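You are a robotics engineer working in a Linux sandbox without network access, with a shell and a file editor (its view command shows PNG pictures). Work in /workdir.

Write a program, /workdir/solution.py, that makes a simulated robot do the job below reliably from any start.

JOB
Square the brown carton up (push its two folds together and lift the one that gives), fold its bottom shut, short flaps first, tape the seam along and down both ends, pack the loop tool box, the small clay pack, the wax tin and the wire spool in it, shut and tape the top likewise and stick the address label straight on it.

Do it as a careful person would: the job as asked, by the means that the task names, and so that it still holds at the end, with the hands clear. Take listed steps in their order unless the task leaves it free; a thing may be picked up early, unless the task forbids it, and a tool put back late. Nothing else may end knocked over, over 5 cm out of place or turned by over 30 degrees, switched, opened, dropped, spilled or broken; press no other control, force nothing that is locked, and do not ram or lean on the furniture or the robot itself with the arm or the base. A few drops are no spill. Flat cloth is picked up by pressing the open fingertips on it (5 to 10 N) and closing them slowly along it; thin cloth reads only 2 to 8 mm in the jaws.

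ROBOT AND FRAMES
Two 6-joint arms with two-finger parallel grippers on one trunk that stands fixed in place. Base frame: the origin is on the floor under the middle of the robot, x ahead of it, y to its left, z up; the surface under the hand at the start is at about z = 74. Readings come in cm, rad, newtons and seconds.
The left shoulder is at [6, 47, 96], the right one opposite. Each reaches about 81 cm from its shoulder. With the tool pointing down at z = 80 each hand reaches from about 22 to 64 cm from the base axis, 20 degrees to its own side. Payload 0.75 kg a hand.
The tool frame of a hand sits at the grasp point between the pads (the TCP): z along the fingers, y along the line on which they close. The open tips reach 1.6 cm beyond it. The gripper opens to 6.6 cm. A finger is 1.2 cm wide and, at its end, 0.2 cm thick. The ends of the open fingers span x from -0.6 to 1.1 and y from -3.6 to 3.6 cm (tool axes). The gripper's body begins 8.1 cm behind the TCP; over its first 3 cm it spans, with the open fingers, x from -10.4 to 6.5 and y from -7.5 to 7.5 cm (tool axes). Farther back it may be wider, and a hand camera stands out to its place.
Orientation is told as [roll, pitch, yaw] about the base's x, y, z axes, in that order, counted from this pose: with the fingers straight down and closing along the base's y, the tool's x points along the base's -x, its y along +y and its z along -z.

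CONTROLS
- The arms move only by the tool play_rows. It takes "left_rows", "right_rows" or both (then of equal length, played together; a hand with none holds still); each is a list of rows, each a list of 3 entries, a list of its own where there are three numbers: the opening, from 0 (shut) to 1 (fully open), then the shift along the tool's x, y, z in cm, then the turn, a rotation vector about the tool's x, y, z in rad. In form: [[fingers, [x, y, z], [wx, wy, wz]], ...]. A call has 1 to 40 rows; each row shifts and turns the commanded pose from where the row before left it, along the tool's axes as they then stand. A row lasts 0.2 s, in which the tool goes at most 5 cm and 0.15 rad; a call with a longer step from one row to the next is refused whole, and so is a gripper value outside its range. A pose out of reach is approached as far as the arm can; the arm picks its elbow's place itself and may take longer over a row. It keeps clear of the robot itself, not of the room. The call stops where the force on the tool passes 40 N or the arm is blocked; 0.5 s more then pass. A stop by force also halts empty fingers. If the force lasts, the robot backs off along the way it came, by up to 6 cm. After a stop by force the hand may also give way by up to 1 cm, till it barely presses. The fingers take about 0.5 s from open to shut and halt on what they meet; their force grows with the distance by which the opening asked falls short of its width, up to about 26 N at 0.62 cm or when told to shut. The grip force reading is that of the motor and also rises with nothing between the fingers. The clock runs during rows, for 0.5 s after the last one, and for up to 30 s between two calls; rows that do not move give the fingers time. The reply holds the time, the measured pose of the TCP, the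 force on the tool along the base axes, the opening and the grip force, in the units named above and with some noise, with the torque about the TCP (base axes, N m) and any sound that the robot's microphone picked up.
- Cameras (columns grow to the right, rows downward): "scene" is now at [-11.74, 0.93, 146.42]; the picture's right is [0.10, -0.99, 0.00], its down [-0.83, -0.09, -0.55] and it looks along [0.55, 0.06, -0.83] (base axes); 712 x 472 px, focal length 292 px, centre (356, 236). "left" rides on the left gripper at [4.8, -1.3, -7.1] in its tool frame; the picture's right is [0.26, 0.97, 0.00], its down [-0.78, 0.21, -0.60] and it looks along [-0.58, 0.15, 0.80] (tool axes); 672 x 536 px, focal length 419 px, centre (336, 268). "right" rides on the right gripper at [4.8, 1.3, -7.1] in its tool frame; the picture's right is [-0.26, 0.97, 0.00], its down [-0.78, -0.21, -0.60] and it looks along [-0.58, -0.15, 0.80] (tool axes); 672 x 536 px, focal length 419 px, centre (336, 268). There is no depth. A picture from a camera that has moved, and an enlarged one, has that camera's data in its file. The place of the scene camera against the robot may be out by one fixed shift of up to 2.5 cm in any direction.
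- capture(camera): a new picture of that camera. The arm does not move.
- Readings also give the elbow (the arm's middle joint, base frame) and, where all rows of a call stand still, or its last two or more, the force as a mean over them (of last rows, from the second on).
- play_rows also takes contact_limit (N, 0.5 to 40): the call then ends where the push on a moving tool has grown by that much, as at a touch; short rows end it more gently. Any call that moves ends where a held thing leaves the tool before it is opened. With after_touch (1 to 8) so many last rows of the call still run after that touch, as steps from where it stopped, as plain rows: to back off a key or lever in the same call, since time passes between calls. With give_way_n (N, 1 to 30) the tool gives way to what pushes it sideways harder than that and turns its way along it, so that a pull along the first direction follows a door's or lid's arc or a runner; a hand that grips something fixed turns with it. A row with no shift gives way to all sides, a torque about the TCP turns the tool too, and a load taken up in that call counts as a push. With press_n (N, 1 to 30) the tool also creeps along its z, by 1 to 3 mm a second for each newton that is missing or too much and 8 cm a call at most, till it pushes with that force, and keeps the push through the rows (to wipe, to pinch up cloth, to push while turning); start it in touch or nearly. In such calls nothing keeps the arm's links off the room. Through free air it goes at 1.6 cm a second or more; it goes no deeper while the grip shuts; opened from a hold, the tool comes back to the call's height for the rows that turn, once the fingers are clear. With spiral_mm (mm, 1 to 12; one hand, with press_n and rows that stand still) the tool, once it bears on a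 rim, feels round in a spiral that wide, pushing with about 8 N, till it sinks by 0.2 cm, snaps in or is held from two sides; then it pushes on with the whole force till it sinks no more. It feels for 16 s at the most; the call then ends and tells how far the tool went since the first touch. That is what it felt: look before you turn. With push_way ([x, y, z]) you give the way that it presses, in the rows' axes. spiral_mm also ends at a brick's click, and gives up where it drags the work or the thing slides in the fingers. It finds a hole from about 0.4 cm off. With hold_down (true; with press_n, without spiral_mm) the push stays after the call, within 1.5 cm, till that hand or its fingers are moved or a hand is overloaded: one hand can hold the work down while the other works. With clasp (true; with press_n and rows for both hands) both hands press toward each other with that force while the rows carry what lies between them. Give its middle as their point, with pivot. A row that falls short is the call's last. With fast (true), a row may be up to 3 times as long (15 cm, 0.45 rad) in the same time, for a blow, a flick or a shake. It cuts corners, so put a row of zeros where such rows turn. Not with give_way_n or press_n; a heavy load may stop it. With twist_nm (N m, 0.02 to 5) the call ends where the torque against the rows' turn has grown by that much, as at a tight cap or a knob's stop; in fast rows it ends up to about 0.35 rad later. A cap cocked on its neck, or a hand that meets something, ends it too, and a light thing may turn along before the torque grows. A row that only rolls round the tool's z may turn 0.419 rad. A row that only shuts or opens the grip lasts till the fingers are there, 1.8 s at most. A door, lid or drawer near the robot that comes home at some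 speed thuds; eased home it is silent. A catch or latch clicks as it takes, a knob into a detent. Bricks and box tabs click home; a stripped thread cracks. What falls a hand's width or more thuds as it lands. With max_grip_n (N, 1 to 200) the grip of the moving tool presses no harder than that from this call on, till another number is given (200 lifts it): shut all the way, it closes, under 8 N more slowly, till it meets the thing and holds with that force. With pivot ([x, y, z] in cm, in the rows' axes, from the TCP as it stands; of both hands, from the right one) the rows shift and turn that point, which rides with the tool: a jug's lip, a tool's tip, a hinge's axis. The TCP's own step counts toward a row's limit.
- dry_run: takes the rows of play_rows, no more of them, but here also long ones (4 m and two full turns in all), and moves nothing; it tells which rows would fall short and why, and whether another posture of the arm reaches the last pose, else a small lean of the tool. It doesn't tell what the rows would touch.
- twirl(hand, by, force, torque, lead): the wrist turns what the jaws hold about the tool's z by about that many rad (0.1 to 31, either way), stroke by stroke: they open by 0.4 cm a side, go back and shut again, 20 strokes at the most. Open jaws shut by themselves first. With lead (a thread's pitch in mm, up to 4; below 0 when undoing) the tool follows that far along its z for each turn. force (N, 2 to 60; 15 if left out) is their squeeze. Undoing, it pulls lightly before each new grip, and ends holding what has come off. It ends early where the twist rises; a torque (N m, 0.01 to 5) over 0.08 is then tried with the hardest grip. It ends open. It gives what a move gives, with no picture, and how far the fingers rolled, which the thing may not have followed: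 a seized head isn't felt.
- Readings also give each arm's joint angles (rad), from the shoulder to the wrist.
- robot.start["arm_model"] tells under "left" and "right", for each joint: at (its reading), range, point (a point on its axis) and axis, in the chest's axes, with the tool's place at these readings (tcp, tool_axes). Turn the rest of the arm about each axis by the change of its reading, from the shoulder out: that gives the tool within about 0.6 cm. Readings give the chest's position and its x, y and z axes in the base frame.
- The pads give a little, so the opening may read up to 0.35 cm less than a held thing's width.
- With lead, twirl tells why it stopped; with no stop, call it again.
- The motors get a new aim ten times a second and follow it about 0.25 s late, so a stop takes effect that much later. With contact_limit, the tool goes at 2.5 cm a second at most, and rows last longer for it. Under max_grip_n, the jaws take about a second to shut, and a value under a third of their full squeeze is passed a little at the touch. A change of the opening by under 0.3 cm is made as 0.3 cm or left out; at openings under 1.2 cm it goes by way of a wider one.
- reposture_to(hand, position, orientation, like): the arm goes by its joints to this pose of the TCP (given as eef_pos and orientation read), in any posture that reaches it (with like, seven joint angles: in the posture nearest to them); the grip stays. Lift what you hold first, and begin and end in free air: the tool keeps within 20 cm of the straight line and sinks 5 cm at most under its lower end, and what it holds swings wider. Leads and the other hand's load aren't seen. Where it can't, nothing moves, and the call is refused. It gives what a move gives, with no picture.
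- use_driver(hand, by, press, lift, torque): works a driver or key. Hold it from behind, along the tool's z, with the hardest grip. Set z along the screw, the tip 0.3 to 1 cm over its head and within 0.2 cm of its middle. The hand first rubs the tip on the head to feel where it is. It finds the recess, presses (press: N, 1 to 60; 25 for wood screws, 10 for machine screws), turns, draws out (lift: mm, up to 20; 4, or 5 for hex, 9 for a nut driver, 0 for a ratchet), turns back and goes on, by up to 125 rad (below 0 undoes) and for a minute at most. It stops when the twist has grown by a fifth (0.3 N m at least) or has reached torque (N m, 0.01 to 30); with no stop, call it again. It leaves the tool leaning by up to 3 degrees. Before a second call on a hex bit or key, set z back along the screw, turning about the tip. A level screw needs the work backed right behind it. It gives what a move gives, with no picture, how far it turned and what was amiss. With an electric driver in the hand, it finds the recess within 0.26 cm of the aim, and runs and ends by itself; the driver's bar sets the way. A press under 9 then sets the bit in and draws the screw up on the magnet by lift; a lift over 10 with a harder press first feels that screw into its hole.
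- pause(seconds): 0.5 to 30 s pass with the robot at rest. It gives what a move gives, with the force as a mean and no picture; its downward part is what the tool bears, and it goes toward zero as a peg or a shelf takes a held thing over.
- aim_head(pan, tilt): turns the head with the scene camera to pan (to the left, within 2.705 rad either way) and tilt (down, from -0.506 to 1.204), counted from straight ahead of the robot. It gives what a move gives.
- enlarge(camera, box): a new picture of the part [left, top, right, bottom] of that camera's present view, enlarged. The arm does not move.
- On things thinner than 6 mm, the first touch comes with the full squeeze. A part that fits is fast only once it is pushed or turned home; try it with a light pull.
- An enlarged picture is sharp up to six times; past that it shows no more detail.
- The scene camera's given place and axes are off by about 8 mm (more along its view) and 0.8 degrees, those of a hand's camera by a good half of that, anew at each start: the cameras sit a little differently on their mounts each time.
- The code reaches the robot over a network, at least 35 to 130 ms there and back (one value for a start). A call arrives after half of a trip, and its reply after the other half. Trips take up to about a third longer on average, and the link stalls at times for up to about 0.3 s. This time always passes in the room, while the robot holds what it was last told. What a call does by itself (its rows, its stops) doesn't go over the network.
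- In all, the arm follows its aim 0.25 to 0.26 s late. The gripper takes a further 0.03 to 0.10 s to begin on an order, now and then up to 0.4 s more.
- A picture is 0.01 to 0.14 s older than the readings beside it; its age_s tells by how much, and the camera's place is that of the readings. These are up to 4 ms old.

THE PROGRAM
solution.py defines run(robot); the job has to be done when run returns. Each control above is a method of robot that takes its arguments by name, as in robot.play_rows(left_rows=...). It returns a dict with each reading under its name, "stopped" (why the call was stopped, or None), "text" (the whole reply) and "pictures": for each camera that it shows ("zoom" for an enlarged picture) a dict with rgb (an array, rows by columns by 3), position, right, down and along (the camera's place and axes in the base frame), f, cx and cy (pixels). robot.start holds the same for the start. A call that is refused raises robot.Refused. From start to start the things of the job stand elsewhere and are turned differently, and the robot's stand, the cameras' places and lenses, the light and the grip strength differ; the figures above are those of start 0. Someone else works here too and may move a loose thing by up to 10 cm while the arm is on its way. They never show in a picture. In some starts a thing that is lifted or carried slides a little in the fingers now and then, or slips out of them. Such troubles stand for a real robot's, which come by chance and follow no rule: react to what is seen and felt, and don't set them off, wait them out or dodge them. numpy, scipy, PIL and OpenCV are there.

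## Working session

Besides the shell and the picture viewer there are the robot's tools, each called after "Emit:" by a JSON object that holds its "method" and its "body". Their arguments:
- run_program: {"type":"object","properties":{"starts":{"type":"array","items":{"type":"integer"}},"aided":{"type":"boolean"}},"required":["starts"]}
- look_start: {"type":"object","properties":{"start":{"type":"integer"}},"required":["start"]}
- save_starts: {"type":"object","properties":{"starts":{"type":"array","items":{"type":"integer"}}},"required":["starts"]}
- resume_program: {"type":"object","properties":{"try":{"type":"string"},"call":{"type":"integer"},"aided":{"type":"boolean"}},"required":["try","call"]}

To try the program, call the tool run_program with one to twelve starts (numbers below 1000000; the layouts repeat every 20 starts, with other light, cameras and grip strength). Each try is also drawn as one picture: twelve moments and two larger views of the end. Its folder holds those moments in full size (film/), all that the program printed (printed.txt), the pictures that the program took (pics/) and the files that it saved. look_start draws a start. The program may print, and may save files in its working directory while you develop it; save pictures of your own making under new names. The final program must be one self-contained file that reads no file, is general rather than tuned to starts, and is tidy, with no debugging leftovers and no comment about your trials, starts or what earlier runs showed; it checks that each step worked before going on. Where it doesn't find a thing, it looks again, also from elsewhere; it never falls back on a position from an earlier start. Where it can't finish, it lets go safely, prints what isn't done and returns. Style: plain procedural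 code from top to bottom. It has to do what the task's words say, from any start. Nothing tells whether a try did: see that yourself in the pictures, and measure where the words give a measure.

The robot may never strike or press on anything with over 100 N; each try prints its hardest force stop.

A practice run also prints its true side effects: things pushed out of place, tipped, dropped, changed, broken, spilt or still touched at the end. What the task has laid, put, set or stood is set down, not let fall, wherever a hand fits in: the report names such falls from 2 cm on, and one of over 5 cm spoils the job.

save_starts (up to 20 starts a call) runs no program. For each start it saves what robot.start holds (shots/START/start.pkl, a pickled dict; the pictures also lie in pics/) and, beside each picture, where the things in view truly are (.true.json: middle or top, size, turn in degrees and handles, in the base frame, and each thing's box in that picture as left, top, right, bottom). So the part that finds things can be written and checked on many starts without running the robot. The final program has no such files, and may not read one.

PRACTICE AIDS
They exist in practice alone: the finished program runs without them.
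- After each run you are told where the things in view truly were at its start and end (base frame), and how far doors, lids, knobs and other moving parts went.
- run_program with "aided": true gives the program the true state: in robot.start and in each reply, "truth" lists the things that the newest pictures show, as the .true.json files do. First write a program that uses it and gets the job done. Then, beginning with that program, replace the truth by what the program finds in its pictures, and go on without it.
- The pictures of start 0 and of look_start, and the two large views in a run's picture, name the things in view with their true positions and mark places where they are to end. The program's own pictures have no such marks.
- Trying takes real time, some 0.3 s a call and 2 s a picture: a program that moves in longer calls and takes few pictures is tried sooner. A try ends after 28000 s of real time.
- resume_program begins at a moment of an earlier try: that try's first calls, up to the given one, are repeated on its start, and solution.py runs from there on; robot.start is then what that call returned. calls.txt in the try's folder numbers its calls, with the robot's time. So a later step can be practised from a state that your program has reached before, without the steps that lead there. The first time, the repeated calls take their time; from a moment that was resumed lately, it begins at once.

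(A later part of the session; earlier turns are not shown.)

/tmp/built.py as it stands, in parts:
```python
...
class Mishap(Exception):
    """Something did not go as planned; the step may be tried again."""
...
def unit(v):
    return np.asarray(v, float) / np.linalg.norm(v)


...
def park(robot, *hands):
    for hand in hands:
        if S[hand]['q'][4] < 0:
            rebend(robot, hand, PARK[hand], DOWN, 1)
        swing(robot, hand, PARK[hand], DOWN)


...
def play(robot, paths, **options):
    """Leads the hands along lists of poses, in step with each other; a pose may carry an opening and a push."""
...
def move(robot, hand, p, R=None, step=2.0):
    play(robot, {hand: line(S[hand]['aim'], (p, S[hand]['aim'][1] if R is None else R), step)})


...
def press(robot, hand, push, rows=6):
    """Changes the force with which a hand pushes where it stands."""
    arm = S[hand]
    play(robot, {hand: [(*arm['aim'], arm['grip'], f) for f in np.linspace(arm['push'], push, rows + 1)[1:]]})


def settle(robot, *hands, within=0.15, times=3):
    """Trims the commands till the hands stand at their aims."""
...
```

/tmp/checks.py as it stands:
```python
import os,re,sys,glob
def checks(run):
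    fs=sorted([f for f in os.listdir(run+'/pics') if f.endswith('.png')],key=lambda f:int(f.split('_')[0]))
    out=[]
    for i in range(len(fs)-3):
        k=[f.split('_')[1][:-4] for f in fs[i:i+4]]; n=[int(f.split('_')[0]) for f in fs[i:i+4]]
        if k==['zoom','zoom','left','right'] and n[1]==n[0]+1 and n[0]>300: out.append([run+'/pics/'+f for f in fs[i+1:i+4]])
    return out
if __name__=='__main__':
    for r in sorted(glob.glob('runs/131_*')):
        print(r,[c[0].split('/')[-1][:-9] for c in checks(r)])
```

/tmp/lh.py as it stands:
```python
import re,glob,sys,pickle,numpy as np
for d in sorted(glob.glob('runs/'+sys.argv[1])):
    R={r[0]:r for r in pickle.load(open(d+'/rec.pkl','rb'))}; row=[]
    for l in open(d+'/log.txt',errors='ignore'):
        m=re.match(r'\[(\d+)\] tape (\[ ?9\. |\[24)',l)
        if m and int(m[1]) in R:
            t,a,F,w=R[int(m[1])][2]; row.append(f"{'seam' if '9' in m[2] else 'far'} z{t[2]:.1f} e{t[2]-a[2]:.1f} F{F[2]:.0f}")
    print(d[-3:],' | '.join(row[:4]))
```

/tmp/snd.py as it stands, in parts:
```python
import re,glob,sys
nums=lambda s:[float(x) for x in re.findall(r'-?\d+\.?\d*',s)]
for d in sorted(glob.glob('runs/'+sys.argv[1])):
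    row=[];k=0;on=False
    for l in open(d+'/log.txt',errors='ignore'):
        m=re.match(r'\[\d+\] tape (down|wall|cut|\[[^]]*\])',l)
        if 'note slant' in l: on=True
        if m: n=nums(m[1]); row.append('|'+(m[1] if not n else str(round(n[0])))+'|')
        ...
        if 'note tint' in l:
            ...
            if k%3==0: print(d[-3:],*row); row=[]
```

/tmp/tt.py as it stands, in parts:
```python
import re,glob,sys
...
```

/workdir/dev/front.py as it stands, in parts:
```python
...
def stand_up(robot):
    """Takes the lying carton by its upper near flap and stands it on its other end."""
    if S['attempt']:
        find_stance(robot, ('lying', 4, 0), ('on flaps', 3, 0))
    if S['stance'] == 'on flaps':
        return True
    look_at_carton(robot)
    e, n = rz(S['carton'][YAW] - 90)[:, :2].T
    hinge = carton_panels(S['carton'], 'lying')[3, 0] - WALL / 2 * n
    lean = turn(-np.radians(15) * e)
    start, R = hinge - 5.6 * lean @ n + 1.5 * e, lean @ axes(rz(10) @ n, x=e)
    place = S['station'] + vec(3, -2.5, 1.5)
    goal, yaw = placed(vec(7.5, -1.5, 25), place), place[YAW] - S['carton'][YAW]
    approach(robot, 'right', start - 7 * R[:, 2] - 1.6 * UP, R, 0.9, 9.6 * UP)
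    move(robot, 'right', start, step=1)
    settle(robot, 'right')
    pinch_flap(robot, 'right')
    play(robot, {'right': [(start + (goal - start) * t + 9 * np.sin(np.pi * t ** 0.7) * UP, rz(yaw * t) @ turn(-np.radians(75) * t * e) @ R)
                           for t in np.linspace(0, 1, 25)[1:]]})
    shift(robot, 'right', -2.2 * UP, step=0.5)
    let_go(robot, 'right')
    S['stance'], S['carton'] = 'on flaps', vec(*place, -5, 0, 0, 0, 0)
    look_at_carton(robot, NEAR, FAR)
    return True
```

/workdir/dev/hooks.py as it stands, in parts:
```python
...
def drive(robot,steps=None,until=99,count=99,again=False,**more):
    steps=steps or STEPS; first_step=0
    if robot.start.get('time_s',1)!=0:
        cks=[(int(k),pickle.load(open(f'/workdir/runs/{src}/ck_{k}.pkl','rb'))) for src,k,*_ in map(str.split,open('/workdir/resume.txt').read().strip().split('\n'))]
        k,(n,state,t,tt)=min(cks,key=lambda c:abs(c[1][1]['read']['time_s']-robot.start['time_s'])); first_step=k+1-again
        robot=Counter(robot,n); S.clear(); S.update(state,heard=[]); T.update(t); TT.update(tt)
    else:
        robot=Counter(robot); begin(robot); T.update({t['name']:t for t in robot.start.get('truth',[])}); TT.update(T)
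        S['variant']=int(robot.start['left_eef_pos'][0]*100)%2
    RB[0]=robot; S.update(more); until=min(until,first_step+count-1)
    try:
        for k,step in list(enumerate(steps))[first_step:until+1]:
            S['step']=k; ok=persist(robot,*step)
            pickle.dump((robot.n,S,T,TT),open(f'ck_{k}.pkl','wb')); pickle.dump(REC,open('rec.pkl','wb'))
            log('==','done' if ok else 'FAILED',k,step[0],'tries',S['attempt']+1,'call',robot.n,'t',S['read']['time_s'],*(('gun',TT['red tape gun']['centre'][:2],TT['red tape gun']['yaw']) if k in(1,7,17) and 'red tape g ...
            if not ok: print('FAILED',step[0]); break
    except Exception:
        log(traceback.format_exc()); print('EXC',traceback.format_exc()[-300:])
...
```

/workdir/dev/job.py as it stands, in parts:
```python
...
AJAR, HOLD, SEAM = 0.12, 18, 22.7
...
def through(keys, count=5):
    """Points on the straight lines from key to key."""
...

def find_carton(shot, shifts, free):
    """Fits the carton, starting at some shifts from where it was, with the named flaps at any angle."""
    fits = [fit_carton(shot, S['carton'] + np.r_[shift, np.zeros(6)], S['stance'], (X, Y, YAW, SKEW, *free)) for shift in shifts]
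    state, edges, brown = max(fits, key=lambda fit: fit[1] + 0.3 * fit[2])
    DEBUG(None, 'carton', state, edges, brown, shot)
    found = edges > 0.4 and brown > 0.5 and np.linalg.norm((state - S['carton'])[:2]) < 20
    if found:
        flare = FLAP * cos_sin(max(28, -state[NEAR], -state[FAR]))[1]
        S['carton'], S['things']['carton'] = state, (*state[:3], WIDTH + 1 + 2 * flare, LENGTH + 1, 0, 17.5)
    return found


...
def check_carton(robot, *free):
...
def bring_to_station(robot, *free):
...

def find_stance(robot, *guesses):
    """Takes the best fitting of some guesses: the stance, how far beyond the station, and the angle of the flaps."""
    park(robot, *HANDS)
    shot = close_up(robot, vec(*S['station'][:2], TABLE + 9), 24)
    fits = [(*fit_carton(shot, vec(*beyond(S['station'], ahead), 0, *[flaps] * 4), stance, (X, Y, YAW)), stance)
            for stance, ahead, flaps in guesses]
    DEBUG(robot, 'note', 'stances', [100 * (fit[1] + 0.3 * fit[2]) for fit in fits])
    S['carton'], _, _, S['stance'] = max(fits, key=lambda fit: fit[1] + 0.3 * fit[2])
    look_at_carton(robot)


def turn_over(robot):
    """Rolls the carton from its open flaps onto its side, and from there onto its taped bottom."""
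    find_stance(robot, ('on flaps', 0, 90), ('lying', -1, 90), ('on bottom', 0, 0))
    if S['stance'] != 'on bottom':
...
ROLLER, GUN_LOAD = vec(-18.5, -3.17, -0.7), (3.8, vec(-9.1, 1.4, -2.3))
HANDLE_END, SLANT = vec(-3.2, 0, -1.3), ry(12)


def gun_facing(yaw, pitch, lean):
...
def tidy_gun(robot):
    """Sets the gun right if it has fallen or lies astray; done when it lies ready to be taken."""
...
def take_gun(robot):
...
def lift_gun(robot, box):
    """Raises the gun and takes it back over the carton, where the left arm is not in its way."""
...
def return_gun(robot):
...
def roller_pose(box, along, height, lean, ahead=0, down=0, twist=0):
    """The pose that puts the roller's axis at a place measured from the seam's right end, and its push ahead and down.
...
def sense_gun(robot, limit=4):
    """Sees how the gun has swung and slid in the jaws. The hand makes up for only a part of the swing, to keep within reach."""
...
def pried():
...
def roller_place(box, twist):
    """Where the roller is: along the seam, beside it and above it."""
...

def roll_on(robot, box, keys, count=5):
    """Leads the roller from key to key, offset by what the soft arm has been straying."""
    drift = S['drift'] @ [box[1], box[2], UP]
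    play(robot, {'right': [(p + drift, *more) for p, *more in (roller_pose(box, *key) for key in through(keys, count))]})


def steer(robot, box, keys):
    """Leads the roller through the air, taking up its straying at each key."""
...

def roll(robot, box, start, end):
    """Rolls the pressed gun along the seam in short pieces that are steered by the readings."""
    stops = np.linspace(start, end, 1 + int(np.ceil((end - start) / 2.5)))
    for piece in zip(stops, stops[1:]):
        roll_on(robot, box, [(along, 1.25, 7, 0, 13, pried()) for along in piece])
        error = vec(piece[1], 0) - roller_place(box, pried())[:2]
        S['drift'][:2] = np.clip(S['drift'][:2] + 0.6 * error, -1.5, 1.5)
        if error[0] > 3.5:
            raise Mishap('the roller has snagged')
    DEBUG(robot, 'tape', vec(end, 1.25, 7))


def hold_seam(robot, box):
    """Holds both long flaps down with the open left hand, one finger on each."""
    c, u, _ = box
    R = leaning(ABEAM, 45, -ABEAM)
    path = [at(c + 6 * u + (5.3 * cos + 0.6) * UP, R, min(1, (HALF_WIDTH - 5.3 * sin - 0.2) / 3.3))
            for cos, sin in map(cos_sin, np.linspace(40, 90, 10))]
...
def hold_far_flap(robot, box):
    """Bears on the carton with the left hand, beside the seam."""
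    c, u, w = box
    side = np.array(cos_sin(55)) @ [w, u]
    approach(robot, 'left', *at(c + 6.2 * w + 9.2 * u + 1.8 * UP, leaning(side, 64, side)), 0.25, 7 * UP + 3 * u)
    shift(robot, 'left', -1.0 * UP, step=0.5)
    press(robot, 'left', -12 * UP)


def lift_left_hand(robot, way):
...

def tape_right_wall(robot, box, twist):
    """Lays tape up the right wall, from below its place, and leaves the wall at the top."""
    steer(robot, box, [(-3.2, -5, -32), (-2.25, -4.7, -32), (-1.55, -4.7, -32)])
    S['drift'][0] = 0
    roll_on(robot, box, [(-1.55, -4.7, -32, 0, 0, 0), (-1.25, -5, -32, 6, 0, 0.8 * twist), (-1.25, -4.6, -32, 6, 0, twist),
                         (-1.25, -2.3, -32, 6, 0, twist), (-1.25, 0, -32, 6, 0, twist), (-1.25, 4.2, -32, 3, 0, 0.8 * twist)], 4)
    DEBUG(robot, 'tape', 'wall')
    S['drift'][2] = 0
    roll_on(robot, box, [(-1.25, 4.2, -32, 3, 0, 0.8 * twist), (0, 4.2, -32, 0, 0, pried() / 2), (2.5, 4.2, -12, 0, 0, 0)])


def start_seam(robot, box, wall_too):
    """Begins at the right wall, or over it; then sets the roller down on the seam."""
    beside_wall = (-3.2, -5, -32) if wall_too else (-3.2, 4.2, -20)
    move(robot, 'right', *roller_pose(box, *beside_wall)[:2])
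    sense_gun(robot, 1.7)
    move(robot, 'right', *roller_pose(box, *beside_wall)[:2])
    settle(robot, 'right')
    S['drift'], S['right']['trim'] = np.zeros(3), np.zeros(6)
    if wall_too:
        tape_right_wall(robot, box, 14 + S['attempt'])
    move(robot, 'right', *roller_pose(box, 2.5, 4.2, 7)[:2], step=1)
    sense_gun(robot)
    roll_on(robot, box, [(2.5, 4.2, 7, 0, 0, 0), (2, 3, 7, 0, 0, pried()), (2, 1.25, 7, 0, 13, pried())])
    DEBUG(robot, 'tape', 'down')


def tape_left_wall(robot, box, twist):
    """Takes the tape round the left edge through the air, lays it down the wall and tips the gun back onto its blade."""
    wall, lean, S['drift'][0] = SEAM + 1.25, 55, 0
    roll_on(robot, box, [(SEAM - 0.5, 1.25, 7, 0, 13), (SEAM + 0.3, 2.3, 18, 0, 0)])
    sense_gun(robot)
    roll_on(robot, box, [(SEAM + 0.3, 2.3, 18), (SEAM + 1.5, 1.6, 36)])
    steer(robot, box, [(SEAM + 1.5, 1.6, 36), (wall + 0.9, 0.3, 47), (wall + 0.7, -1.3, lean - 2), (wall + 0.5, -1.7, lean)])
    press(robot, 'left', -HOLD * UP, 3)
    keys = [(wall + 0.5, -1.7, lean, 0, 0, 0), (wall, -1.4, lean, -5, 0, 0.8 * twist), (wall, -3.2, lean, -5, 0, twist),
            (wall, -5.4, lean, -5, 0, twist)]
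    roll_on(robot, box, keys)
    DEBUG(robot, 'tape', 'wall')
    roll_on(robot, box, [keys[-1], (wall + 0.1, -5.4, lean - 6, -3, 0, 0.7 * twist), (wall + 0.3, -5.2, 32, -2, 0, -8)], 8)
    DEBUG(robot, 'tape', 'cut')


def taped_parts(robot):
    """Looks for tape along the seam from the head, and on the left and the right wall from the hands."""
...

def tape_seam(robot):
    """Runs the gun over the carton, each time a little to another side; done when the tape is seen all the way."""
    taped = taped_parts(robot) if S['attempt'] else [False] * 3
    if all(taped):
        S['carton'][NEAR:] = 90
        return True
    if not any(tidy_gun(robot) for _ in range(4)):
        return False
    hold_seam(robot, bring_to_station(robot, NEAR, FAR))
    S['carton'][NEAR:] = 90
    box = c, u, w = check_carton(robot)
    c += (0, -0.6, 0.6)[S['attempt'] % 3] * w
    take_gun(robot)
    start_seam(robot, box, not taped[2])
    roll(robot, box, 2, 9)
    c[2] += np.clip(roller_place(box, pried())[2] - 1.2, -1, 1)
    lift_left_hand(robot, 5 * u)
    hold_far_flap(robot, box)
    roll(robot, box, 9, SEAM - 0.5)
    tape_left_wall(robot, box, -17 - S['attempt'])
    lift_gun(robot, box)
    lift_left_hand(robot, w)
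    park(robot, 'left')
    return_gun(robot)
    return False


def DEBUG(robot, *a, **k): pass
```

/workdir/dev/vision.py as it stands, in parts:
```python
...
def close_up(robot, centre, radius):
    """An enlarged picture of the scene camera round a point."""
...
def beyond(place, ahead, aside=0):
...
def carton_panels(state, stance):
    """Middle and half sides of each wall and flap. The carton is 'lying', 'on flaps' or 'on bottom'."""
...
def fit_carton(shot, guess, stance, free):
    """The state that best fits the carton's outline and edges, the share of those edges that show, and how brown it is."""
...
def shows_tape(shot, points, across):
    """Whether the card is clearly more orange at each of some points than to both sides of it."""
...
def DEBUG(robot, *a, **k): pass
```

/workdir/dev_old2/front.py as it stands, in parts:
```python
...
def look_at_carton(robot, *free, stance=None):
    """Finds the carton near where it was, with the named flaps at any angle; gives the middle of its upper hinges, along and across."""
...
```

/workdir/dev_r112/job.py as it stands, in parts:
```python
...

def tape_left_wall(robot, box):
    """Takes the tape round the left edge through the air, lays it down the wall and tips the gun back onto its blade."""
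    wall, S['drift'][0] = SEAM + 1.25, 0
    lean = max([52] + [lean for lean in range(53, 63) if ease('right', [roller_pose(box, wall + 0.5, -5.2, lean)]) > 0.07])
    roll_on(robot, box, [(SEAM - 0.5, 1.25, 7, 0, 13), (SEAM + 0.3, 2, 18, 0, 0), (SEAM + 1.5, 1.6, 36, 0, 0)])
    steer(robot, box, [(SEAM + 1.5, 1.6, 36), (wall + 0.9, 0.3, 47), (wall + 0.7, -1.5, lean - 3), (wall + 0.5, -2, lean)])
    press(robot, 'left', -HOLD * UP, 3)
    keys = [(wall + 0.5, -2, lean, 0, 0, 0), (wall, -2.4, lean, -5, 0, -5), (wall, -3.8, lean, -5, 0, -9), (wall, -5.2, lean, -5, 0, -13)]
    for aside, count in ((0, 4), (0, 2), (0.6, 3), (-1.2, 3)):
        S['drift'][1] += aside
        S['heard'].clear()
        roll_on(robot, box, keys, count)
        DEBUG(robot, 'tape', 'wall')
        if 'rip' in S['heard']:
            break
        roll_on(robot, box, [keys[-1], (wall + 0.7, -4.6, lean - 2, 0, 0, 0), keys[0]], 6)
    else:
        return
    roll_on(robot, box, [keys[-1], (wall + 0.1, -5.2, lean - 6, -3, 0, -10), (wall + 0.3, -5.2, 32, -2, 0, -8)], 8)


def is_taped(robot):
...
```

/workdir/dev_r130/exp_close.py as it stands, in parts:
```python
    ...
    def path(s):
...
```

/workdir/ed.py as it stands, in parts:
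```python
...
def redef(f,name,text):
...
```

```bash
cd /workdir; cp -r dev dev_r132; cat > /tmp/e.py <<'E'
import sys; sys.path.insert(0,'/workdir'); from ed import *
redef('job','roll_on','''def roll_on(robot, box, keys, count=5):
    """Leads the roller from key to key, offset by what the soft arm has been straying; tells whether tape was heard to unroll."""
    drift = S['drift'] @ [box[1], box[2], UP]
    play(robot, {'right': [(p + drift, *more) for p, *more in (roller_pose(box, *key) for key in through(keys, count))]})
    return 'rip' in re.findall(r'\\w+', S['read']['text'])
''')
redef('job','roll','''def roll(robot, box, start, end):
    """Rolls the pressed gun along the seam in short pieces that are steered by the readings; a piece that lays no tape is done again."""
    stops = np.linspace(start, end, 1 + int(np.ceil((end - start) / 2.5)))
    for piece in zip(stops, stops[1:]):
        for k, aside in enumerate(ASIDE):
            keys = [(along, 1.1 - 0.3 * k, 7, 0, 13, pried()) for along in piece]
            if k:
                roll_on(robot, moved(box, aside), keys[::-1])
            laid = roll_on(robot, moved(box, aside), keys)
            error = vec(piece[1], aside) - roller_place(box, pried())[:2]
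            S['drift'][:2] = np.clip(S['drift'][:2] + 0.6 * error, -1.5, 1.5)
            if error[0] > 3.5:
                raise Mishap('the roller has snagged')
            if laid:
                break
    DEBUG(robot, 'tape', vec(end, 1.25, 7))
''')
redef('job','tape_right_wall','''def bring_roller(robot, box, key, limit):
    """Takes the roller to a place in free air, and makes up for how the gun sits in the jaws."""
    move(robot, 'right', *roller_pose(box, *key)[:2])
    sense_gun(robot, limit)
    move(robot, 'right', *roller_pose(box, *key)[:2])
    settle(robot, 'right')
    S['drift'], S['right']['trim'] = np.zeros(3), np.zeros(6)


def tape_right_wall(robot, box):
    """Lays tape up the right wall, from below its place, and leaves the wall at the top; tries to either side till tape comes."""
    for k, aside in enumerate(ASIDE):
        wall, twist = moved(box, aside), 14 + S['attempt'] + k
        if k:
            move(robot, 'right', *roller_pose(wall, -4.2, 4.2, -25)[:2])
        bring_roller(robot, wall, (-3.2, -5, -32), 1.7 + 0.4 * k)
        steer(robot, wall, [(-3.2, -5, -32), (-2.25, -4.7, -32), (-1.55, -4.7, -32)])
        S['drift'][0] = 0
        laid = roll_on(robot, wall, [(-1.55, -4.7, -32, 0, 0, 0), (-1.25, -5, -32, 6, 0, 0.8 * twist),
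                                     *[(-1.25, height, -32, 6, 0, twist) for height in (-4.6, -2.3, 0)],
                                     (-1.25, 4.2, -32, 3, 0, 0.8 * twist)], 4)
        DEBUG(robot, 'tape', 'wall')
        S['drift'][2] = 0
        roll_on(robot, wall, [(-1.25, 4.2, -32, 3, 0, 0.8 * twist), (0, 4.2, -32, 0, 0, pried() / 2), (2.5, 4.2, -12, 0, 0, 0)])
        if laid:
            return
''')
redef('job','start_seam','''def set_roller_down(robot, box):
    """Sets the roller on the start of the seam; gives the box at the height at which the right hand feels it."""
    move(robot, 'right', *roller_pose(box, 2.5, 4.2, 7)[:2], step=1)
    sense_gun(robot)
    roll_on(robot, box, [(2.5, 4.2, 7, 0, 0, 0), (2, 3, 7, 0, 0, pried()), (2, 1.25, 7, 0, 13, pried())])
    DEBUG(robot, 'tape', 'down')
    for _ in range(2):
        box = moved(box, 0, np.clip(roller_place(box, pried())[2] - 1.2, -1, 0.7))
        roll_on(robot, box, [(2, 1.1, 7, 0, 13, pried())] * 2, 2)
    return box
''')
redef('job','tape_left_wall','''def tape_left_wall(robot, box):
    """Takes the tape round the left edge through the air, lays it down the wall and tips the gun back onto its blade."""
    wall, low, lean, S['drift'][0] = SEAM + 1.25, -5.5 - 0.2 * S['attempt'], 55, 0
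    roll_on(robot, box, [(SEAM - 0.5, 1.1, 7, 0, 13), (SEAM + 0.3, 2.3, 18, 0, 0)])
    sense_gun(robot)
    roll_on(robot, box, [(SEAM + 0.3, 2.3, 18), (SEAM + 1.5, 1.6, 36)])
    steer(robot, box, [(SEAM + 1.5, 1.6, 36), (wall + 0.9, 0.3, 47), (wall + 0.7, -1.3, lean - 2), (wall + 0.5, -1.7, lean)])
    press(robot, 'left', -HOLD * UP, 3)
    for k, aside in enumerate(ASIDE):
        side, twist = moved(box, -aside), -17 - S['attempt'] - k
        keys = [(wall + 0.5, -1.7, lean, 0, 0, 0), (wall, -1.4, lean, -5, 0, 0.8 * twist), (wall, -3.2, lean, -5, 0, twist),
                (wall, low, lean, -5, 0, twist)]
        if k:
            roll_on(robot, side, [keys[-1], (wall + 1.5, low, lean, 0, 0, 0), (wall + 1.5, -1.2, lean, 0, 0, 0), keys[0]])
        laid = roll_on(robot, side, keys)
        DEBUG(robot, 'tape', 'wall')
        if laid:
            break
    roll_on(robot, side, [keys[-1], (wall + 0.1, low, lean - 6, -3, 0, 0.7 * twist), (wall + 0.3, low + 0.2, 32, -2, 0, -8)], 8)
    DEBUG(robot, 'tape', 'cut')
''')
redef('job','tape_seam','''def tape_seam(robot):
    """Runs the gun over the carton, each time a little to another side; done when the tape is seen all the way."""
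    taped = taped_parts(robot) if S['attempt'] else [False] * 3
    if all(taped):
        S['carton'][NEAR:] = 90
        return True
    if not any(tidy_gun(robot) for _ in range(4)):
        return False
    hold_seam(robot, bring_to_station(robot, NEAR, FAR))
    S['carton'][NEAR:] = 90
    box = _, u, w = check_carton(robot)
    track = moved(box, ASIDE[S['attempt'] % 3] / 2)
    take_gun(robot)
    if taped[2]:
        bring_roller(robot, track, (-3.2, 4.2, -20), 1.7)
    else:
        tape_right_wall(robot, track)
    track = set_roller_down(robot, track)
    roll(robot, track, 2, 9)
    lift_left_hand(robot, 5 * u)
    hold_far_flap(robot, box)
    roll(robot, track, 9, SEAM - 0.5)
    tape_left_wall(robot, track)
    lift_gun(robot, track)
    lift_left_hand(robot, w)
    park(robot, 'left')
    return_gun(robot)
    return False
''')
sub('job',"HANDLE_END, SLANT = vec(-3.2, 0, -1.3), ry(12)\n","HANDLE_END, SLANT = vec(-3.2, 0, -1.3), ry(12)\nASIDE = (0, 0.7, -0.7)\n")
sub('job',"def find_carton(shot, shifts, free):","""def moved(box, aside, up=0):
    return box[0] + aside * box[2] + up * UP, *box[1:]


def find_carton(shot, shifts, free):""")
sub('job',"c + 6.2 * w + 9.2 * u + 1.8 * UP","c + 6.2 * w + 9.2 * u + 1.9 * UP")
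redef('job','find_stance','''def find_stance(robot, *guesses):
    """Takes the best of some guesses: the stance, how far beyond the station, and the flaps' angle. Shut flaps must show their tape."""
    def judged(stance, ahead, flaps):
        state, edges, brown = fit_carton(shot, vec(*beyond(S['station'], ahead), 0, *[flaps] * 4), stance, (X, Y, YAW))
        middle, along, across = carton_panels(state, stance)[1]
        tape = flaps and shows_tape(shot, middle + across + np.outer((-0.5, 0, 0.5), along), unit(across)) - 0.5
        DEBUG(robot, 'note', 'stance', stance, 100 * (edges + 0.3 * brown), tape)
        return edges + 0.3 * brown + 0.4 * tape, state, stance

    park(robot, *HANDS)
    shot = close_up(robot, vec(*S['station'][:2], TABLE + 9), 24)
    _, S['carton'], S['stance'] = max((judged(*guess) for guess in guesses), key=first)
    look_at_carton(robot)
''')
E
python3 /tmp/e.py; sed -n '/^# -.* squar/I,$p' dev/front.py | head -150; grep -n "def \|^# ---" dev/front.py | cut -c1-100
```

```text
# ---------------------------------------------------------------- squaring the carton

def at_left_fold(flat, gap, height, lean, push=0):
    e = rz(flat[2])[:, 0]
    return *at(placed(vec(-18.5 - gap, 0, height), flat), leaning(-e, lean, e)), 0.75, push * e


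def at_right_fold(flat, angle, gap, below, push=0):
    e, (c, s) = rz(flat[2])[:, 0], cos_sin(angle)
    return *at(placed(vec(4.1 + 15 * c + gap, 0, 15 * s - below), flat), leaning(e, 4, e)), 0.75, -push * e


def squaring_room(flat):
    """Points that the carton and the hands come to as it is squared."""
    sheet = lattice((-18.7, 18.7), (-12.6, 12.6), (0, 0))
    wall = lattice((0, 10.6), (-12.6, 12.6), (0, 0)) @ [(-1, 0, 0.95), (0, 1, 0), UP] - vec(18.7, 0, 0)
    hands = [at_left_fold(flat, 1.3, 0, 20), at_left_fold(flat, 0.5, 0.2, 38), at_right_fold(flat, 0, 1.3, 0)]
    return np.vstack([placed(np.vstack([sheet, wall]), flat)] + [hull(*pose[:3]) for pose in hands])


def plan_room():
    """Chooses where the flat carton is to be squared, as far from the items as the gun and the feeder allow."""
    def merit(flat):
        room = clearance(squaring_room(flat), others('carton', *ITEMS))
        return 3 * min(room, 2) - 0.25 * abs(flat[1] + 18) - 0.4 * (flat[0] - near) - 0.1 * abs(flat[2] + 82)

    near = max(37.5, S['edge'] + 9)
    S['goal'] = max(lattice((near, near + 4), (-23, -9), (-20, -14), spacing=1) * vec(1, 1, 5), key=merit)
    sheet = lattice((-18.7, 18.7), (-12.6, 12.6), (0, 0))
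    S['room'] = np.vstack([squaring_room(S['goal']), placed(lattice((-11, 11), (-14, 19), (0, 0)), S['station'])]
                          + [placed(sheet, place) for place in np.linspace(S['flat'], S['goal'], 5)[1:]])
    DEBUG(None, 'goal', 'flat', S['flat'], S['goal'], merit(S['goal']))


def slide_flat(robot):
    """Drags the flat carton to its goal under the right hand's fingertips; it turns only while it slides."""
    def pressing(place, height, push):
        return *at(placed(vec(1, 0, height), place), rz(place[2] + 90) @ DOWN), 1, -push * UP

    for attempt in range(6):
        park(robot, *HANDS)
        note_flat(find_flat(robot, S['flat']))
        DEBUG(robot, 'goal', 'flat is', S['flat'])
        flat, goal = S['flat'], S['goal']
        if (np.abs(flat - goal) < vec(1, 1, 4) * (1 + attempt // 3)).all():
            return
        approach(robot, 'right', *pressing(flat, 3, 0)[:3], 12 * UP)
        play(robot, {'right': [pressing(flat, *key) for key in through([(3, 0), (0.9, 0), (0.9, 12)])]})
        strokes = 1 + int(abs(goal[2] - flat[2]) / 20)
        play(robot, {'right': [pressing(flat + (goal - flat) * t - vec(3, 0, 0) * np.sin(np.pi * strokes * t) ** 2, 0.9, 12)
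                               for t in np.linspace(0, 1, 10 + 10 * strokes)]})
        DEBUG(robot, 'dragged', 'right', quiet=True)
        play(robot, {'right': [pressing(goal, *key) for key in through([(0.9, 12), (0.9, 0), (12, 0)])]})
    raise Mishap('the flat carton could not be brought to a free place')


def push_open(robot, start, squeeze):
    """Pushes the folds together and lifts the right one, from an angle till the walls are past upright."""
    def both(keys, count):
        keys = through(keys, count)
        play(robot, {'left': [at_left_fold(flat, gap + (lean - 20) / 45, height + (lean - 20) / 70, lean, push)
                              for _, gap, _, height, lean, push in keys],
                     'right': [at_right_fold(flat, angle, gap, below, push) for angle, gap, below, _, _, push in keys]})

    flat, angle = S['flat'], max(35, start + 15)
    approach(robot, 'left', *at_left_fold(flat, 1.4, 1.2, 20)[:3], 13 * UP)
    approach(robot, 'right', *at_right_fold(flat, start, 1.4, -1.2)[:3], 13 * UP)
    squeezed, lifted = (start + 2, 0, 0.6, -0.05, 20, squeeze), (angle, 0, 0.6, -0.05, 20, 10)
    both([(start, 1.4, -1.2, 1.2, 20, 0), (start, 1.4, 0.2, -0.05, 20, 0), (start, 0, 0.2, -0.05, 20, 0), squeezed], 5)
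    DEBUG(robot, 'squeezed', *HANDS, quiet=True)
    both([squeezed, (start + 10, *squeezed[1:]), lifted], 8)
    DEBUG(robot, 'lifted', *HANDS, quiet=True)
    span = np.linalg.norm(at_right_fold(flat, angle, 0, 0.6)[0] - at_left_fold(flat, 0, 0, 4)[0])
    if np.linalg.norm(tip('right') - tip('left')) > span + 1.2:
        both([lifted, (start, 0, 0.2, -0.05, 20, 8), (start, 1.5, 0, 0, 20, 0), (start, 1.5, -14, 14, 20, 0)], 6)
        raise Mishap('the fold has not given')
    both([lifted, (angle + 20, 0, 1.3, -0.05, 38, 5), (angle + 40, 0, 1.5, -0.05, 38, 3), (100, 0, 1.5, -0.05, 38, 3)], 8)
    DEBUG(robot, 'upright', *HANDS, quiet=True)


def overbend(robot):
    """With the right fingers on the upper right fold, leans the walls far over to the left and eases them back."""
    e = rz(S['flat'][2])[:, 0]
    R = leaning(-e, 22, e)

    def on_fold(angle, gap, below):
        c, s = cos_sin(angle)
        return placed(vec(3.5 + 15 * c + gap, 0, 15 * s + 0.6 - below), S['flat']) - R @ vec(-0.4, 0, 0.3), R, 0.75, np.zeros(3)

    play(robot, {'right': line(S['right']['aim'], on_fold(103, 0, 1)[:2], 0.5, 0.06)})
    S['left']['push'] = np.zeros(3)
    shift(robot, 'left', 7 * UP - 5 * e)
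    shift(robot, 'left', 14 * UP - 8 * e)
    play(robot, {'right': [on_fold(*key) for key in through([(103, 0, 1), (135, 0, 0.6), (130, 0.3, 0), (100, 0.3, 0), (68, 0.3, 0)], 7)]})
    shift(robot, 'right', 3 * e + 12 * UP)


def work_creases(robot, start):
    """With the upper right fold between the open jaws, leans the walls over as far as they go, so that they come to rest square."""
    e, n = rz(S['flat'][2])[:, :2].T

    def astride(angle, beside, below):
        lean, gap = np.interp(angle, [100, 144], [36, 15]), 3.5
        (c, s), (_, top), (_, side) = cos_sin(angle), cos_sin(angle + lean), cos_sin(lean)
        point = vec(3.7 + 15 * c + beside, 0, 15 * s + 0.45 - below) - gap / 2 / s * vec(top + side * c, 0, side * s)
        return at(placed(point, S['flat']), leaning(e, lean, -n), gap / 6.6)

    approach(robot, 'right', *astride(start, 1.5, -1.2), 6 * UP)
    keys = [(start, 1.5, -1.2), (start + 5, 0, -0.7), (100, 0, -0.6), (120, 0, 0), (144, 0, 0.1)]
    play(robot, {'right': [astride(*key) for key in through(keys, 8)]})
    DEBUG(robot, 'pressed', 'right')
    note(robot.pause(seconds=3))
    play(robot, {'right': [astride(*key) for key in through([keys[-1], (120, 0, -0.2), (90, 0.5, -0.7), (90, 3, -7)], 7)]})


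def wall_angle(robot):
    """Looks at the lying carton; gives the angle to which its walls have risen."""
    def offset(skew):
        return 7.5 + HALF_WIDTH * cos_sin(skew)[1]

    park(robot, *HANDS)
    shot = close_up(robot, vec(*S['flat'][:2], TABLE + 6), 27)
    guesses = [vec(*beyond(S['flat'], -offset(skew)) + vec(0, 0, 90), skew, 0, 0, 0, 0) for skew in (-80, -55, -15)]
    S['carton'] = max((fit_carton(shot, guess, 'lying', range(4)) for guess in guesses), key=lambda fit: fit[1] + fit[2])[0]
    DEBUG(robot, 'carton', S['carton'], 0, 0, shot)
    note_flat(beyond(S['carton'][:3] - vec(0, 0, 90), offset(S['carton'][SKEW])))
    return 90 + S['carton'][SKEW]


def square_up(robot):
    """Opens the carton, or goes on bending its creases; done when it rests square."""
    angle = wall_angle(robot) if S['attempt'] else 0
    if angle < 10:
        slide_flat(robot)
        push_open(robot, 0, (20, 24, 17, 27)[S['attempt'] % 4])
        overbend(robot)
    elif angle < 55:
        push_open(robot, angle, 5)
        overbend(robot)
    elif angle < 83:
        work_creases(robot, angle)
    return angle >= 83


def stand_up(robot):
    """Takes the lying carton by its upper near flap and stands it on its other end."""
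    if S['attempt']:
        find_stance(robot, ('lying', 4, 0), ('on flaps', 3, 0))
    if S['stance'] == 'on flaps':
        return True
4:# ---------------------------------------------------------------- surveying the table
6:def look_for_item(robot, name):
11:def look_for_label(robot):
16:def note_flat(place):
20:def get_bearings(robot):
28:def survey(robot):
42:# ---------------------------------------------------------------- picking the items
48:def in_hand(place, lean, tilt, slide):
54:def item_place(name):
58:def item_opening(name, play=2.2):
62:def over_item(p, R):
67:def grasp_merit(name, place, style):
78:def best_grasp(name, place, styles):
85:def all_styles(name):
91:def sight_item(robot, name, styles):
111:def pick(robot, name, styles):
133:def release(robot, name):
138:def set_down(robot, name, place, style, lift):
151:# ---------------------------------------------------------------- making room
153:def packing_station():
157:def packing_merit(name, place):
165:def out_of_the_way(thing):
170:def free_place(name, start, style):
188:def drag_item(robot, name):
190:    def merit(way):
198:def shift_item(robot, name):
210:def make_room(robot):
223:# ---------------------------------------------------------------- squaring the carton
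225:def at_left_fold(flat, gap, height, lean, push=0):
230:def at_right_fold(flat, angle, gap, below, push=0):
235:def squaring_room(flat):
243:def plan_room():
245:    def merit(flat):
257:def slide_flat(robot):
259:    def pressing(place, height, push):
279:def push_open(robot, start, squeeze):
281:    def both(keys, count):
303:def overbend(robot):
308:    def on_fold(angle, gap, below):
320:def work_creases(robot, start):
324:    def astride(angle, beside, below):
338:def wall_angle(robot):
340:    def offset(skew):
352:def square_up(robot):
367:def stand_up(robot):
```

```bash
cd /workdir; for r in 110 106; do grep -n -i -B7 -A3 "stop\|force" runs/131_start$r/calls.txt | cut -c1-120 | head -14; done; sed -n 1,3p runs/131_start110/calls.txt; sed -n '/== done 2/,/== done 3/p' runs/132_start110/log.txt | sed 's/  */ /g; s/ q \[.*//; s/array//g' | cut -c1-150; awk '$2>200 && $2<420' runs/131_start110/calls.txt | awk '{printf "%s:%s:%s ",$1,$2,substr($4,1,4)}'; ls runs/131_start110/pics | grep png | awk -F_ '$1>120 && $1<260' | tr '\n' ' '
```

```text
1 1.3 s reposture_to
2 2.1 s reposture_to
3 6.4 s play_rows
== done 2 make room tries 2 call 109 t 187.1
[112] goal flat is [ 40.1 -11.3 -141.3]
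[124] goal flat is [ 37.5 -12.9 -105.6]
[135] goal flat is [ 36.8 -12.8 -92.7]
[143] goal flat is [ 37.5 -12.7 -85.7]
[161] carton [ 37. -5. 4.1 -16.6 0. 0. 0. 0. ] 0.00 0.00 
[164] pressed r tip [37.3 -1.1 84.5] e [0.6 0.3 1.8] er [ 2. -1. -0.] F [ -8. -11. 14.] w 3.5
[169] carton [36.9 -2.9 4.1 -0.2 0. 0. 0. 0. ] 0.00 0.00 
== done 3 square the carton up tries 3 call 169 t 348.1
116:200.9:play 117:202.6:play 118:211.0:play 119:212.1:play 120:213.7:play 121:215.2:play 122:217.6:play 123:226.2:play 124:227.1:play 125:227.9:play 126:228.1:enla 127:228.9:play 128:229.7:play 129:229.7:enla 130:234.6:play 131:237.2:play 132:238.1:play 133:240.7:play 134:249.2:play 135:251.8:play 136:252.6:play 137:257.1:play 138:257.2:enla 139:261.9:play 140:264.0:play 141:265.0:play 142:265.9:play 143:266.9:play 144:269.5:play 145:274.2:play 146:276.8:play 147:277.5:play 148:282.1:play 149:282.1:enla 150:286.9:play 151:289.0:play 152:290.0:play 153:290.9:play 154:291.9:play 155:294.5:play 156:299.0:play 157:301.6:play 158:302.3:play 159:306.9:play 160:306.9:enla 161:312.2:play 162:314.6:play 163:315.6:play 164:316.5:play 165:317.5:play 166:320.6:play 167:323.0:play 168:323.9:play 169:327.5:play 170:331.3:play 171:336.7:play 172:338.8:play 173:340.4:play 174:342.8:play 175:348.9:play 176:350.9:play 177:355.0:play 178:359.4:play 179:359.5:enla 180:363.5:play 181:364.9:play 182:365.9:play 183:366.8:play 184:374.3:play 185:375.1:repo 186:375.9:repo 187:376.6:repo 188:377.4:repo 189:378.5:play 190:379.7:play 191:381.4:play 192:386.4:play 193:387.2:repo 194:387.9:repo 195:388.7:repo 196:389.4:repo 197:390.6:play 198:391.4:play 199:392.1:play 200:392.9:play 201:392.9:enla 202:397.6:play 203:399.0:play 204:399.9:play 205:406.9:play 206:410.5:paus 207:415.3:play 208:416.0:play 129_zoom.png 134_left.png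 138_left.png 154_zoom.png 157_zoom.png 168_zoom.png 181_zoom.png 193_zoom.png 215_zoom.png 238_zoom.png 249_zoom.png 252_zoom.png 
```

```bash
cd /workdir; for d in runs/12[0-4]_* runs/132_*; do grep -a -A1 "pressed r" $d/log.txt 2>/dev/null | sed 's/  */ /g; s/ q \[.*//; s/ er \[[^]]*\]//; s/.*pressed r tip//; s/.*carton//; s/0. 0. 0. 0..*//' | grep -v "^--" | paste -sd' ' | sed "s/^/${d##*/} /" ; done | grep F | cut -c1-200 | tail -32; grep -a "STOP.*force" runs/12[0-4]_*/log.txt | sed 's/log.txt//; s/the force on the tool passed its limit//' | cut -c1-110
```

```text
124_start41  [36.1 -5.8 84.9] e [0.6 0.4 2.2] F [ -5. -11. 18.] w 3.5  [35.8 -7.6 8.8 -1.1 
124_start43  [37.4 -6.5 84.6] e [0.8 0.2 1.9] F [ -6. -11. 17.] w 3.48  [36.7 -8.1 6.3 -0.6 
124_start46  [37.1 -2.7 84.9] e [0.7 0.3 2.2] F [ -7. -12. 15.] w 3.49  [36.8 -4.5 10. -0.1 
124_start49  [34.9 -3.1 84.8] e [0.5 0.5 2.1] F [ -6. -10. 16.] w 3.46  [34.8 -5. 16.9 -0.8 
124_start50  [37.8 -2.2 84.7] e [0.6 0.2 1.9] F [ -7. -12. 16.] w 3.5  [36.9 -4. 0.1 -0.2 
124_start52  [36.1 -6.5 84.6] e [0.6 0.3 1.8] F [ -6. -12. 20.] w 3.52  [35.5 -8.3 9.6 -0.4 
124_start55  [36.8 -5.9 84.6] e [0.6 0.4 1.8] F [ -6. -10. 16.] w 3.49  [36.2 -7.4 7.5 -1.8 
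124_start57  [37. -6.1 84.8] e [0.4 0.6 2.1] F [-4. -5. 17.] w 3.57  [37. -8.2 7.6 -0.8 
124_start58  [37.3 -6.8 84.6] e [0.7 0.1 1.9] F [-5. -9. 14.] w 3.51  [37. -8.2 9.4 -0.8 
124_start59  [35.8 -2.5 84.7] e [0.5 0.4 2. ] F [ -6. -11. 15.] w 3.51  [35.5 -4.1 11. -0.9 
124_start60  [36.5 -8. 84.6] e [0.5 0.2 1.9] F [-6. -9. 15.] w 3.5  [36.2 -9.1 7.7 
124_start64  [35.4 -6.3 84.5] e [0.5 0.4 1.8] F [-5. -6. 14.] w 3.5  [35.3 -7.9 10.7 -0.1 
132_start104  [35.2 -6.5 84.5] e [0.6 0.3 1.8] F [ -5. -11. 16.] w 3.5  [34.8 -8.2 11. -0.8 
132_start105  [36.3 -2.3 84.9] e [1.1 0.3 2.2] F [ -5. -11. 17.] w 3.5  [35.4 -4.3 11.2 0.5 
132_start106  [37.5 -2.8 84.7] e [0.6 0.2 1.9] F [ -6. -10. 16.] w 3.5  [36.9 -4.2 7.8 -1.7 
132_start107  [35.2 -3. 84.6] e [0.8 0.2 1.9] F [ -4. -11. 16.] w 3.49  [34.7 -4.6 13.1 -0.6 
132_start108  [36. -6.6 84.6] e [0.7 0.4 1.8] F [ -7. -13. 18.] w 3.51  [35.4 -8.4 9.9 -1.3 
132_start109  [34.9 -3.7 84.6] e [0.5 0.2 1.9] F [ -4. -10. 16.] w 3.5  [35. -4.9 15.9 -0.6 
132_start110  [37.3 -1.1 84.5] e [0.6 0.3 1.8] F [ -8. -11. 14.] w 3.5  [36.9 -2.9 4.1 -0.2 
runs/124_start41/:  [426] STOP stopped in row 1 (right hand):  at 48 N (the readings are from after the stop);
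runs/124_start43/:  [531] STOP stopped in row 10 (right hand):  at 50 N (the readings are from after the stop)
runs/124_start60/:  [132] STOP stopped in row 16 (right hand):  at 40 N (the readings are from after the stop)
```

```bash
cd /workdir; p=runs/131_start110/pics; python3 mont.py v/a.png 3 0.7 $p/193_zoom.png $p/215_zoom.png $(ls runs/132_start110/o/0161*)
```

```text
(no output)
```

View /workdir/v/a.png

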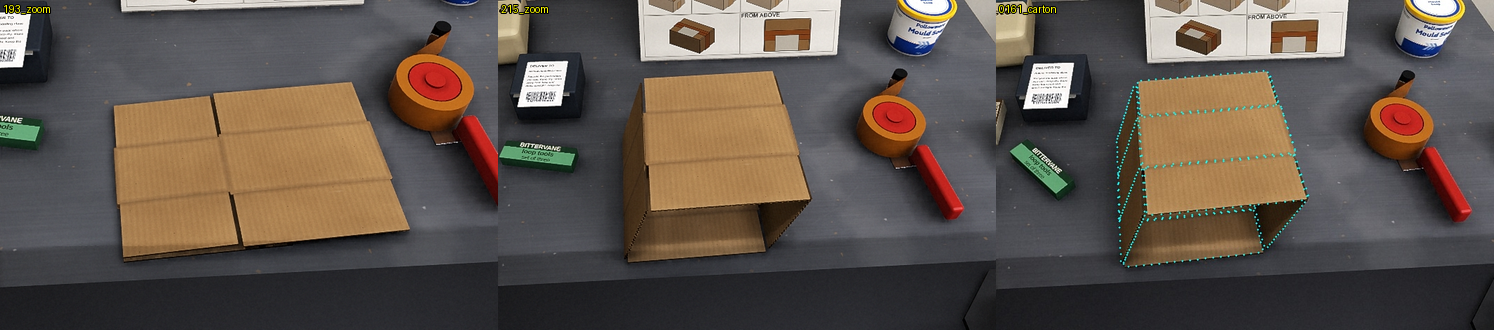

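```bash
cd /workdir; cat > /tmp/e.py <<'E'
import sys; sys.path.insert(0,'/workdir'); from ed import *
sub('front',"(120, 0, 0), (144, 0, 0.1)]","(120, 0, 0), (133, 0, 0.05), (143, 0, 0.1)]")
E
python3 /tmp/e.py; sed -n 40,70p dev/mock.py | cut -c1-220; timeout 500 python3 dev/mock.py "[4]" 2>&1 | tail -8 | cut -c1-300
```

```text
    s=why(q)
    if np.abs(q-S[h]['q']).max()>1: s=min(s,(-1,'spin'))
    fr=sys._getframe(2)
    while fr.f_code.co_name in('move','shift','swing','approach','withdraw','settle','grip','press','roll_on','both','steer'): fr=fr.f_back
    key=(fr.f_code.co_name,h); W[key]=min(W.get(key,(9,'')),s); return cmd(h,q)
def sim(k):
    T=things(k); N={'loop tool box':'loop tool box','clay pack':'small clay pack','wire spool':'wire spool','wax tin':'wax tin'}
    ox,oy=np.array(T.get('lid',T.get('shellac tub'))['centre'][:2])-[46,52.5]
    c=T['brown carton inside']; e=rz(c['yaw']); flat=vec(*(np.array(c['top'][:2])+4.2*e[:2,1]+7.5*e[:2,0]),c['yaw'])
    def cal(r): S['scene']={}; park(r,*HANDS); return flat
    def fi(shot,name,*a):
        if name not in S['things']: t=T.get(N[name],dict(centre=[64+ox,35+oy],yaw=0)); S['things'][name]=(*t['centre'][:2],t['yaw'],*ITEMS[name][0])
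        return True
    def fl(*a):
        t=T['address label']; p=vec(*t['centre'][:2],t['yaw']%180-90); S['things'].update(label=(*p,*LABEL),feeder=(*beyond(p,2),*FEEDER)); return True
    def fg(*a):
        p=S['gun']=vec(48+ox,-37.3+oy,6); S['gun stance']=(0,0); S['things'].update(roll=(*p,10.5,10.5,5.25,5.3),handle=(*beyond(p,-12.55,-2.7),12.5,2,0,4.4)); return True
    def ft(s,n,*a): S['things'][n]=(46+ox,(52.5 if 'left' in n else -62)+oy,0,*TUB)
    def fc(shot,g,stance,free):
        g=g.copy(); f=sys._getframe(2).f_code.co_name if sys._getframe(1).f_code.co_name=='<genexpr>' else sys._getframe(1).f_code.co_name
        if f in('wall_angle','<genexpr>','max'): return g,1-abs(g[3]+15)/200,1
        if f=='find_stance': return g,float(stance==['on flaps','lying','on bottom'][S['attempt']]),1
        return g,1,1
    wa=front.__dict__.setdefault('wa0',front.wall_angle)
    def wang(r): wa(r); S['flat']=S['goal']; S['carton'][3]=0; S['carton'][:3]=beyond(S['goal'],-7.5)+vec(0,0,90); return [0,70,86][S['attempt']]
    setall(spot_roll=lambda *a:vec(48,-40,0),colours=lambda s:__import__('collections').defaultdict(lambda:np.ones(3)),spot_label=lambda s,c,r,h,*a:(vec(*c[:2],101) if h<8 or 'skew' in S else None),calibrate=cal,find_ite
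           find_flat=lambda r,g:flat if S.setdefault('ff',[]).append(1) or len(S['ff'])==1 else S['goal'],covered=lambda *a:(1,1),item_colour=lambda *a:0,shows_tape=lambda *a:True,handle_in_hand=lambda s:HH,command=comma
    W.clear(); r=Rb(k); run(r); print(k,'calls',r.n,'rows',r.rows,'skew',S.get('skew'),' '.join(f'{a}/{h[0]}:{v[1]}{v[0]:.2f}' for (a,h),v in W.items() if v[0]<.08))
if __name__=='__main__':
    undefined()
    for k in eval(sys.argv[1]): sim(k)
Not done: turn it over; spread its long flaps; pack the loop tool box; pack the clay pack; pack the wire spool; pack the wax tin; fold the top's short flaps; fold the top's long flaps; tape the top; put the label on; rub it down, straight; leave the tape gun lying in its place
4 calls 289 rows 2877 skew None 
```

```bash
cd /workdir; sed -i "s/if f=='find_stance': return g,float/if f=='judged': return g,float/" dev/mock.py; timeout 550 python3 dev/mock.py "[4,2]" 2>&1 | tail -8 | cut -c1-300; cat > solution.py <<'E'
import sys; sys.path.insert(0,'/workdir/dev')
from hooks import *
def run(robot): drive(robot)
E
cp /tmp/snd.py /tmp/tt.py /tmp/checks.py /tmp/lh.py v/
```

```text
The carton is packed, taped and labelled.
4 calls 499 rows 4678 skew 0 
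The carton is packed, taped and labelled.
2 calls 484 rows 4545 skew -15 
```

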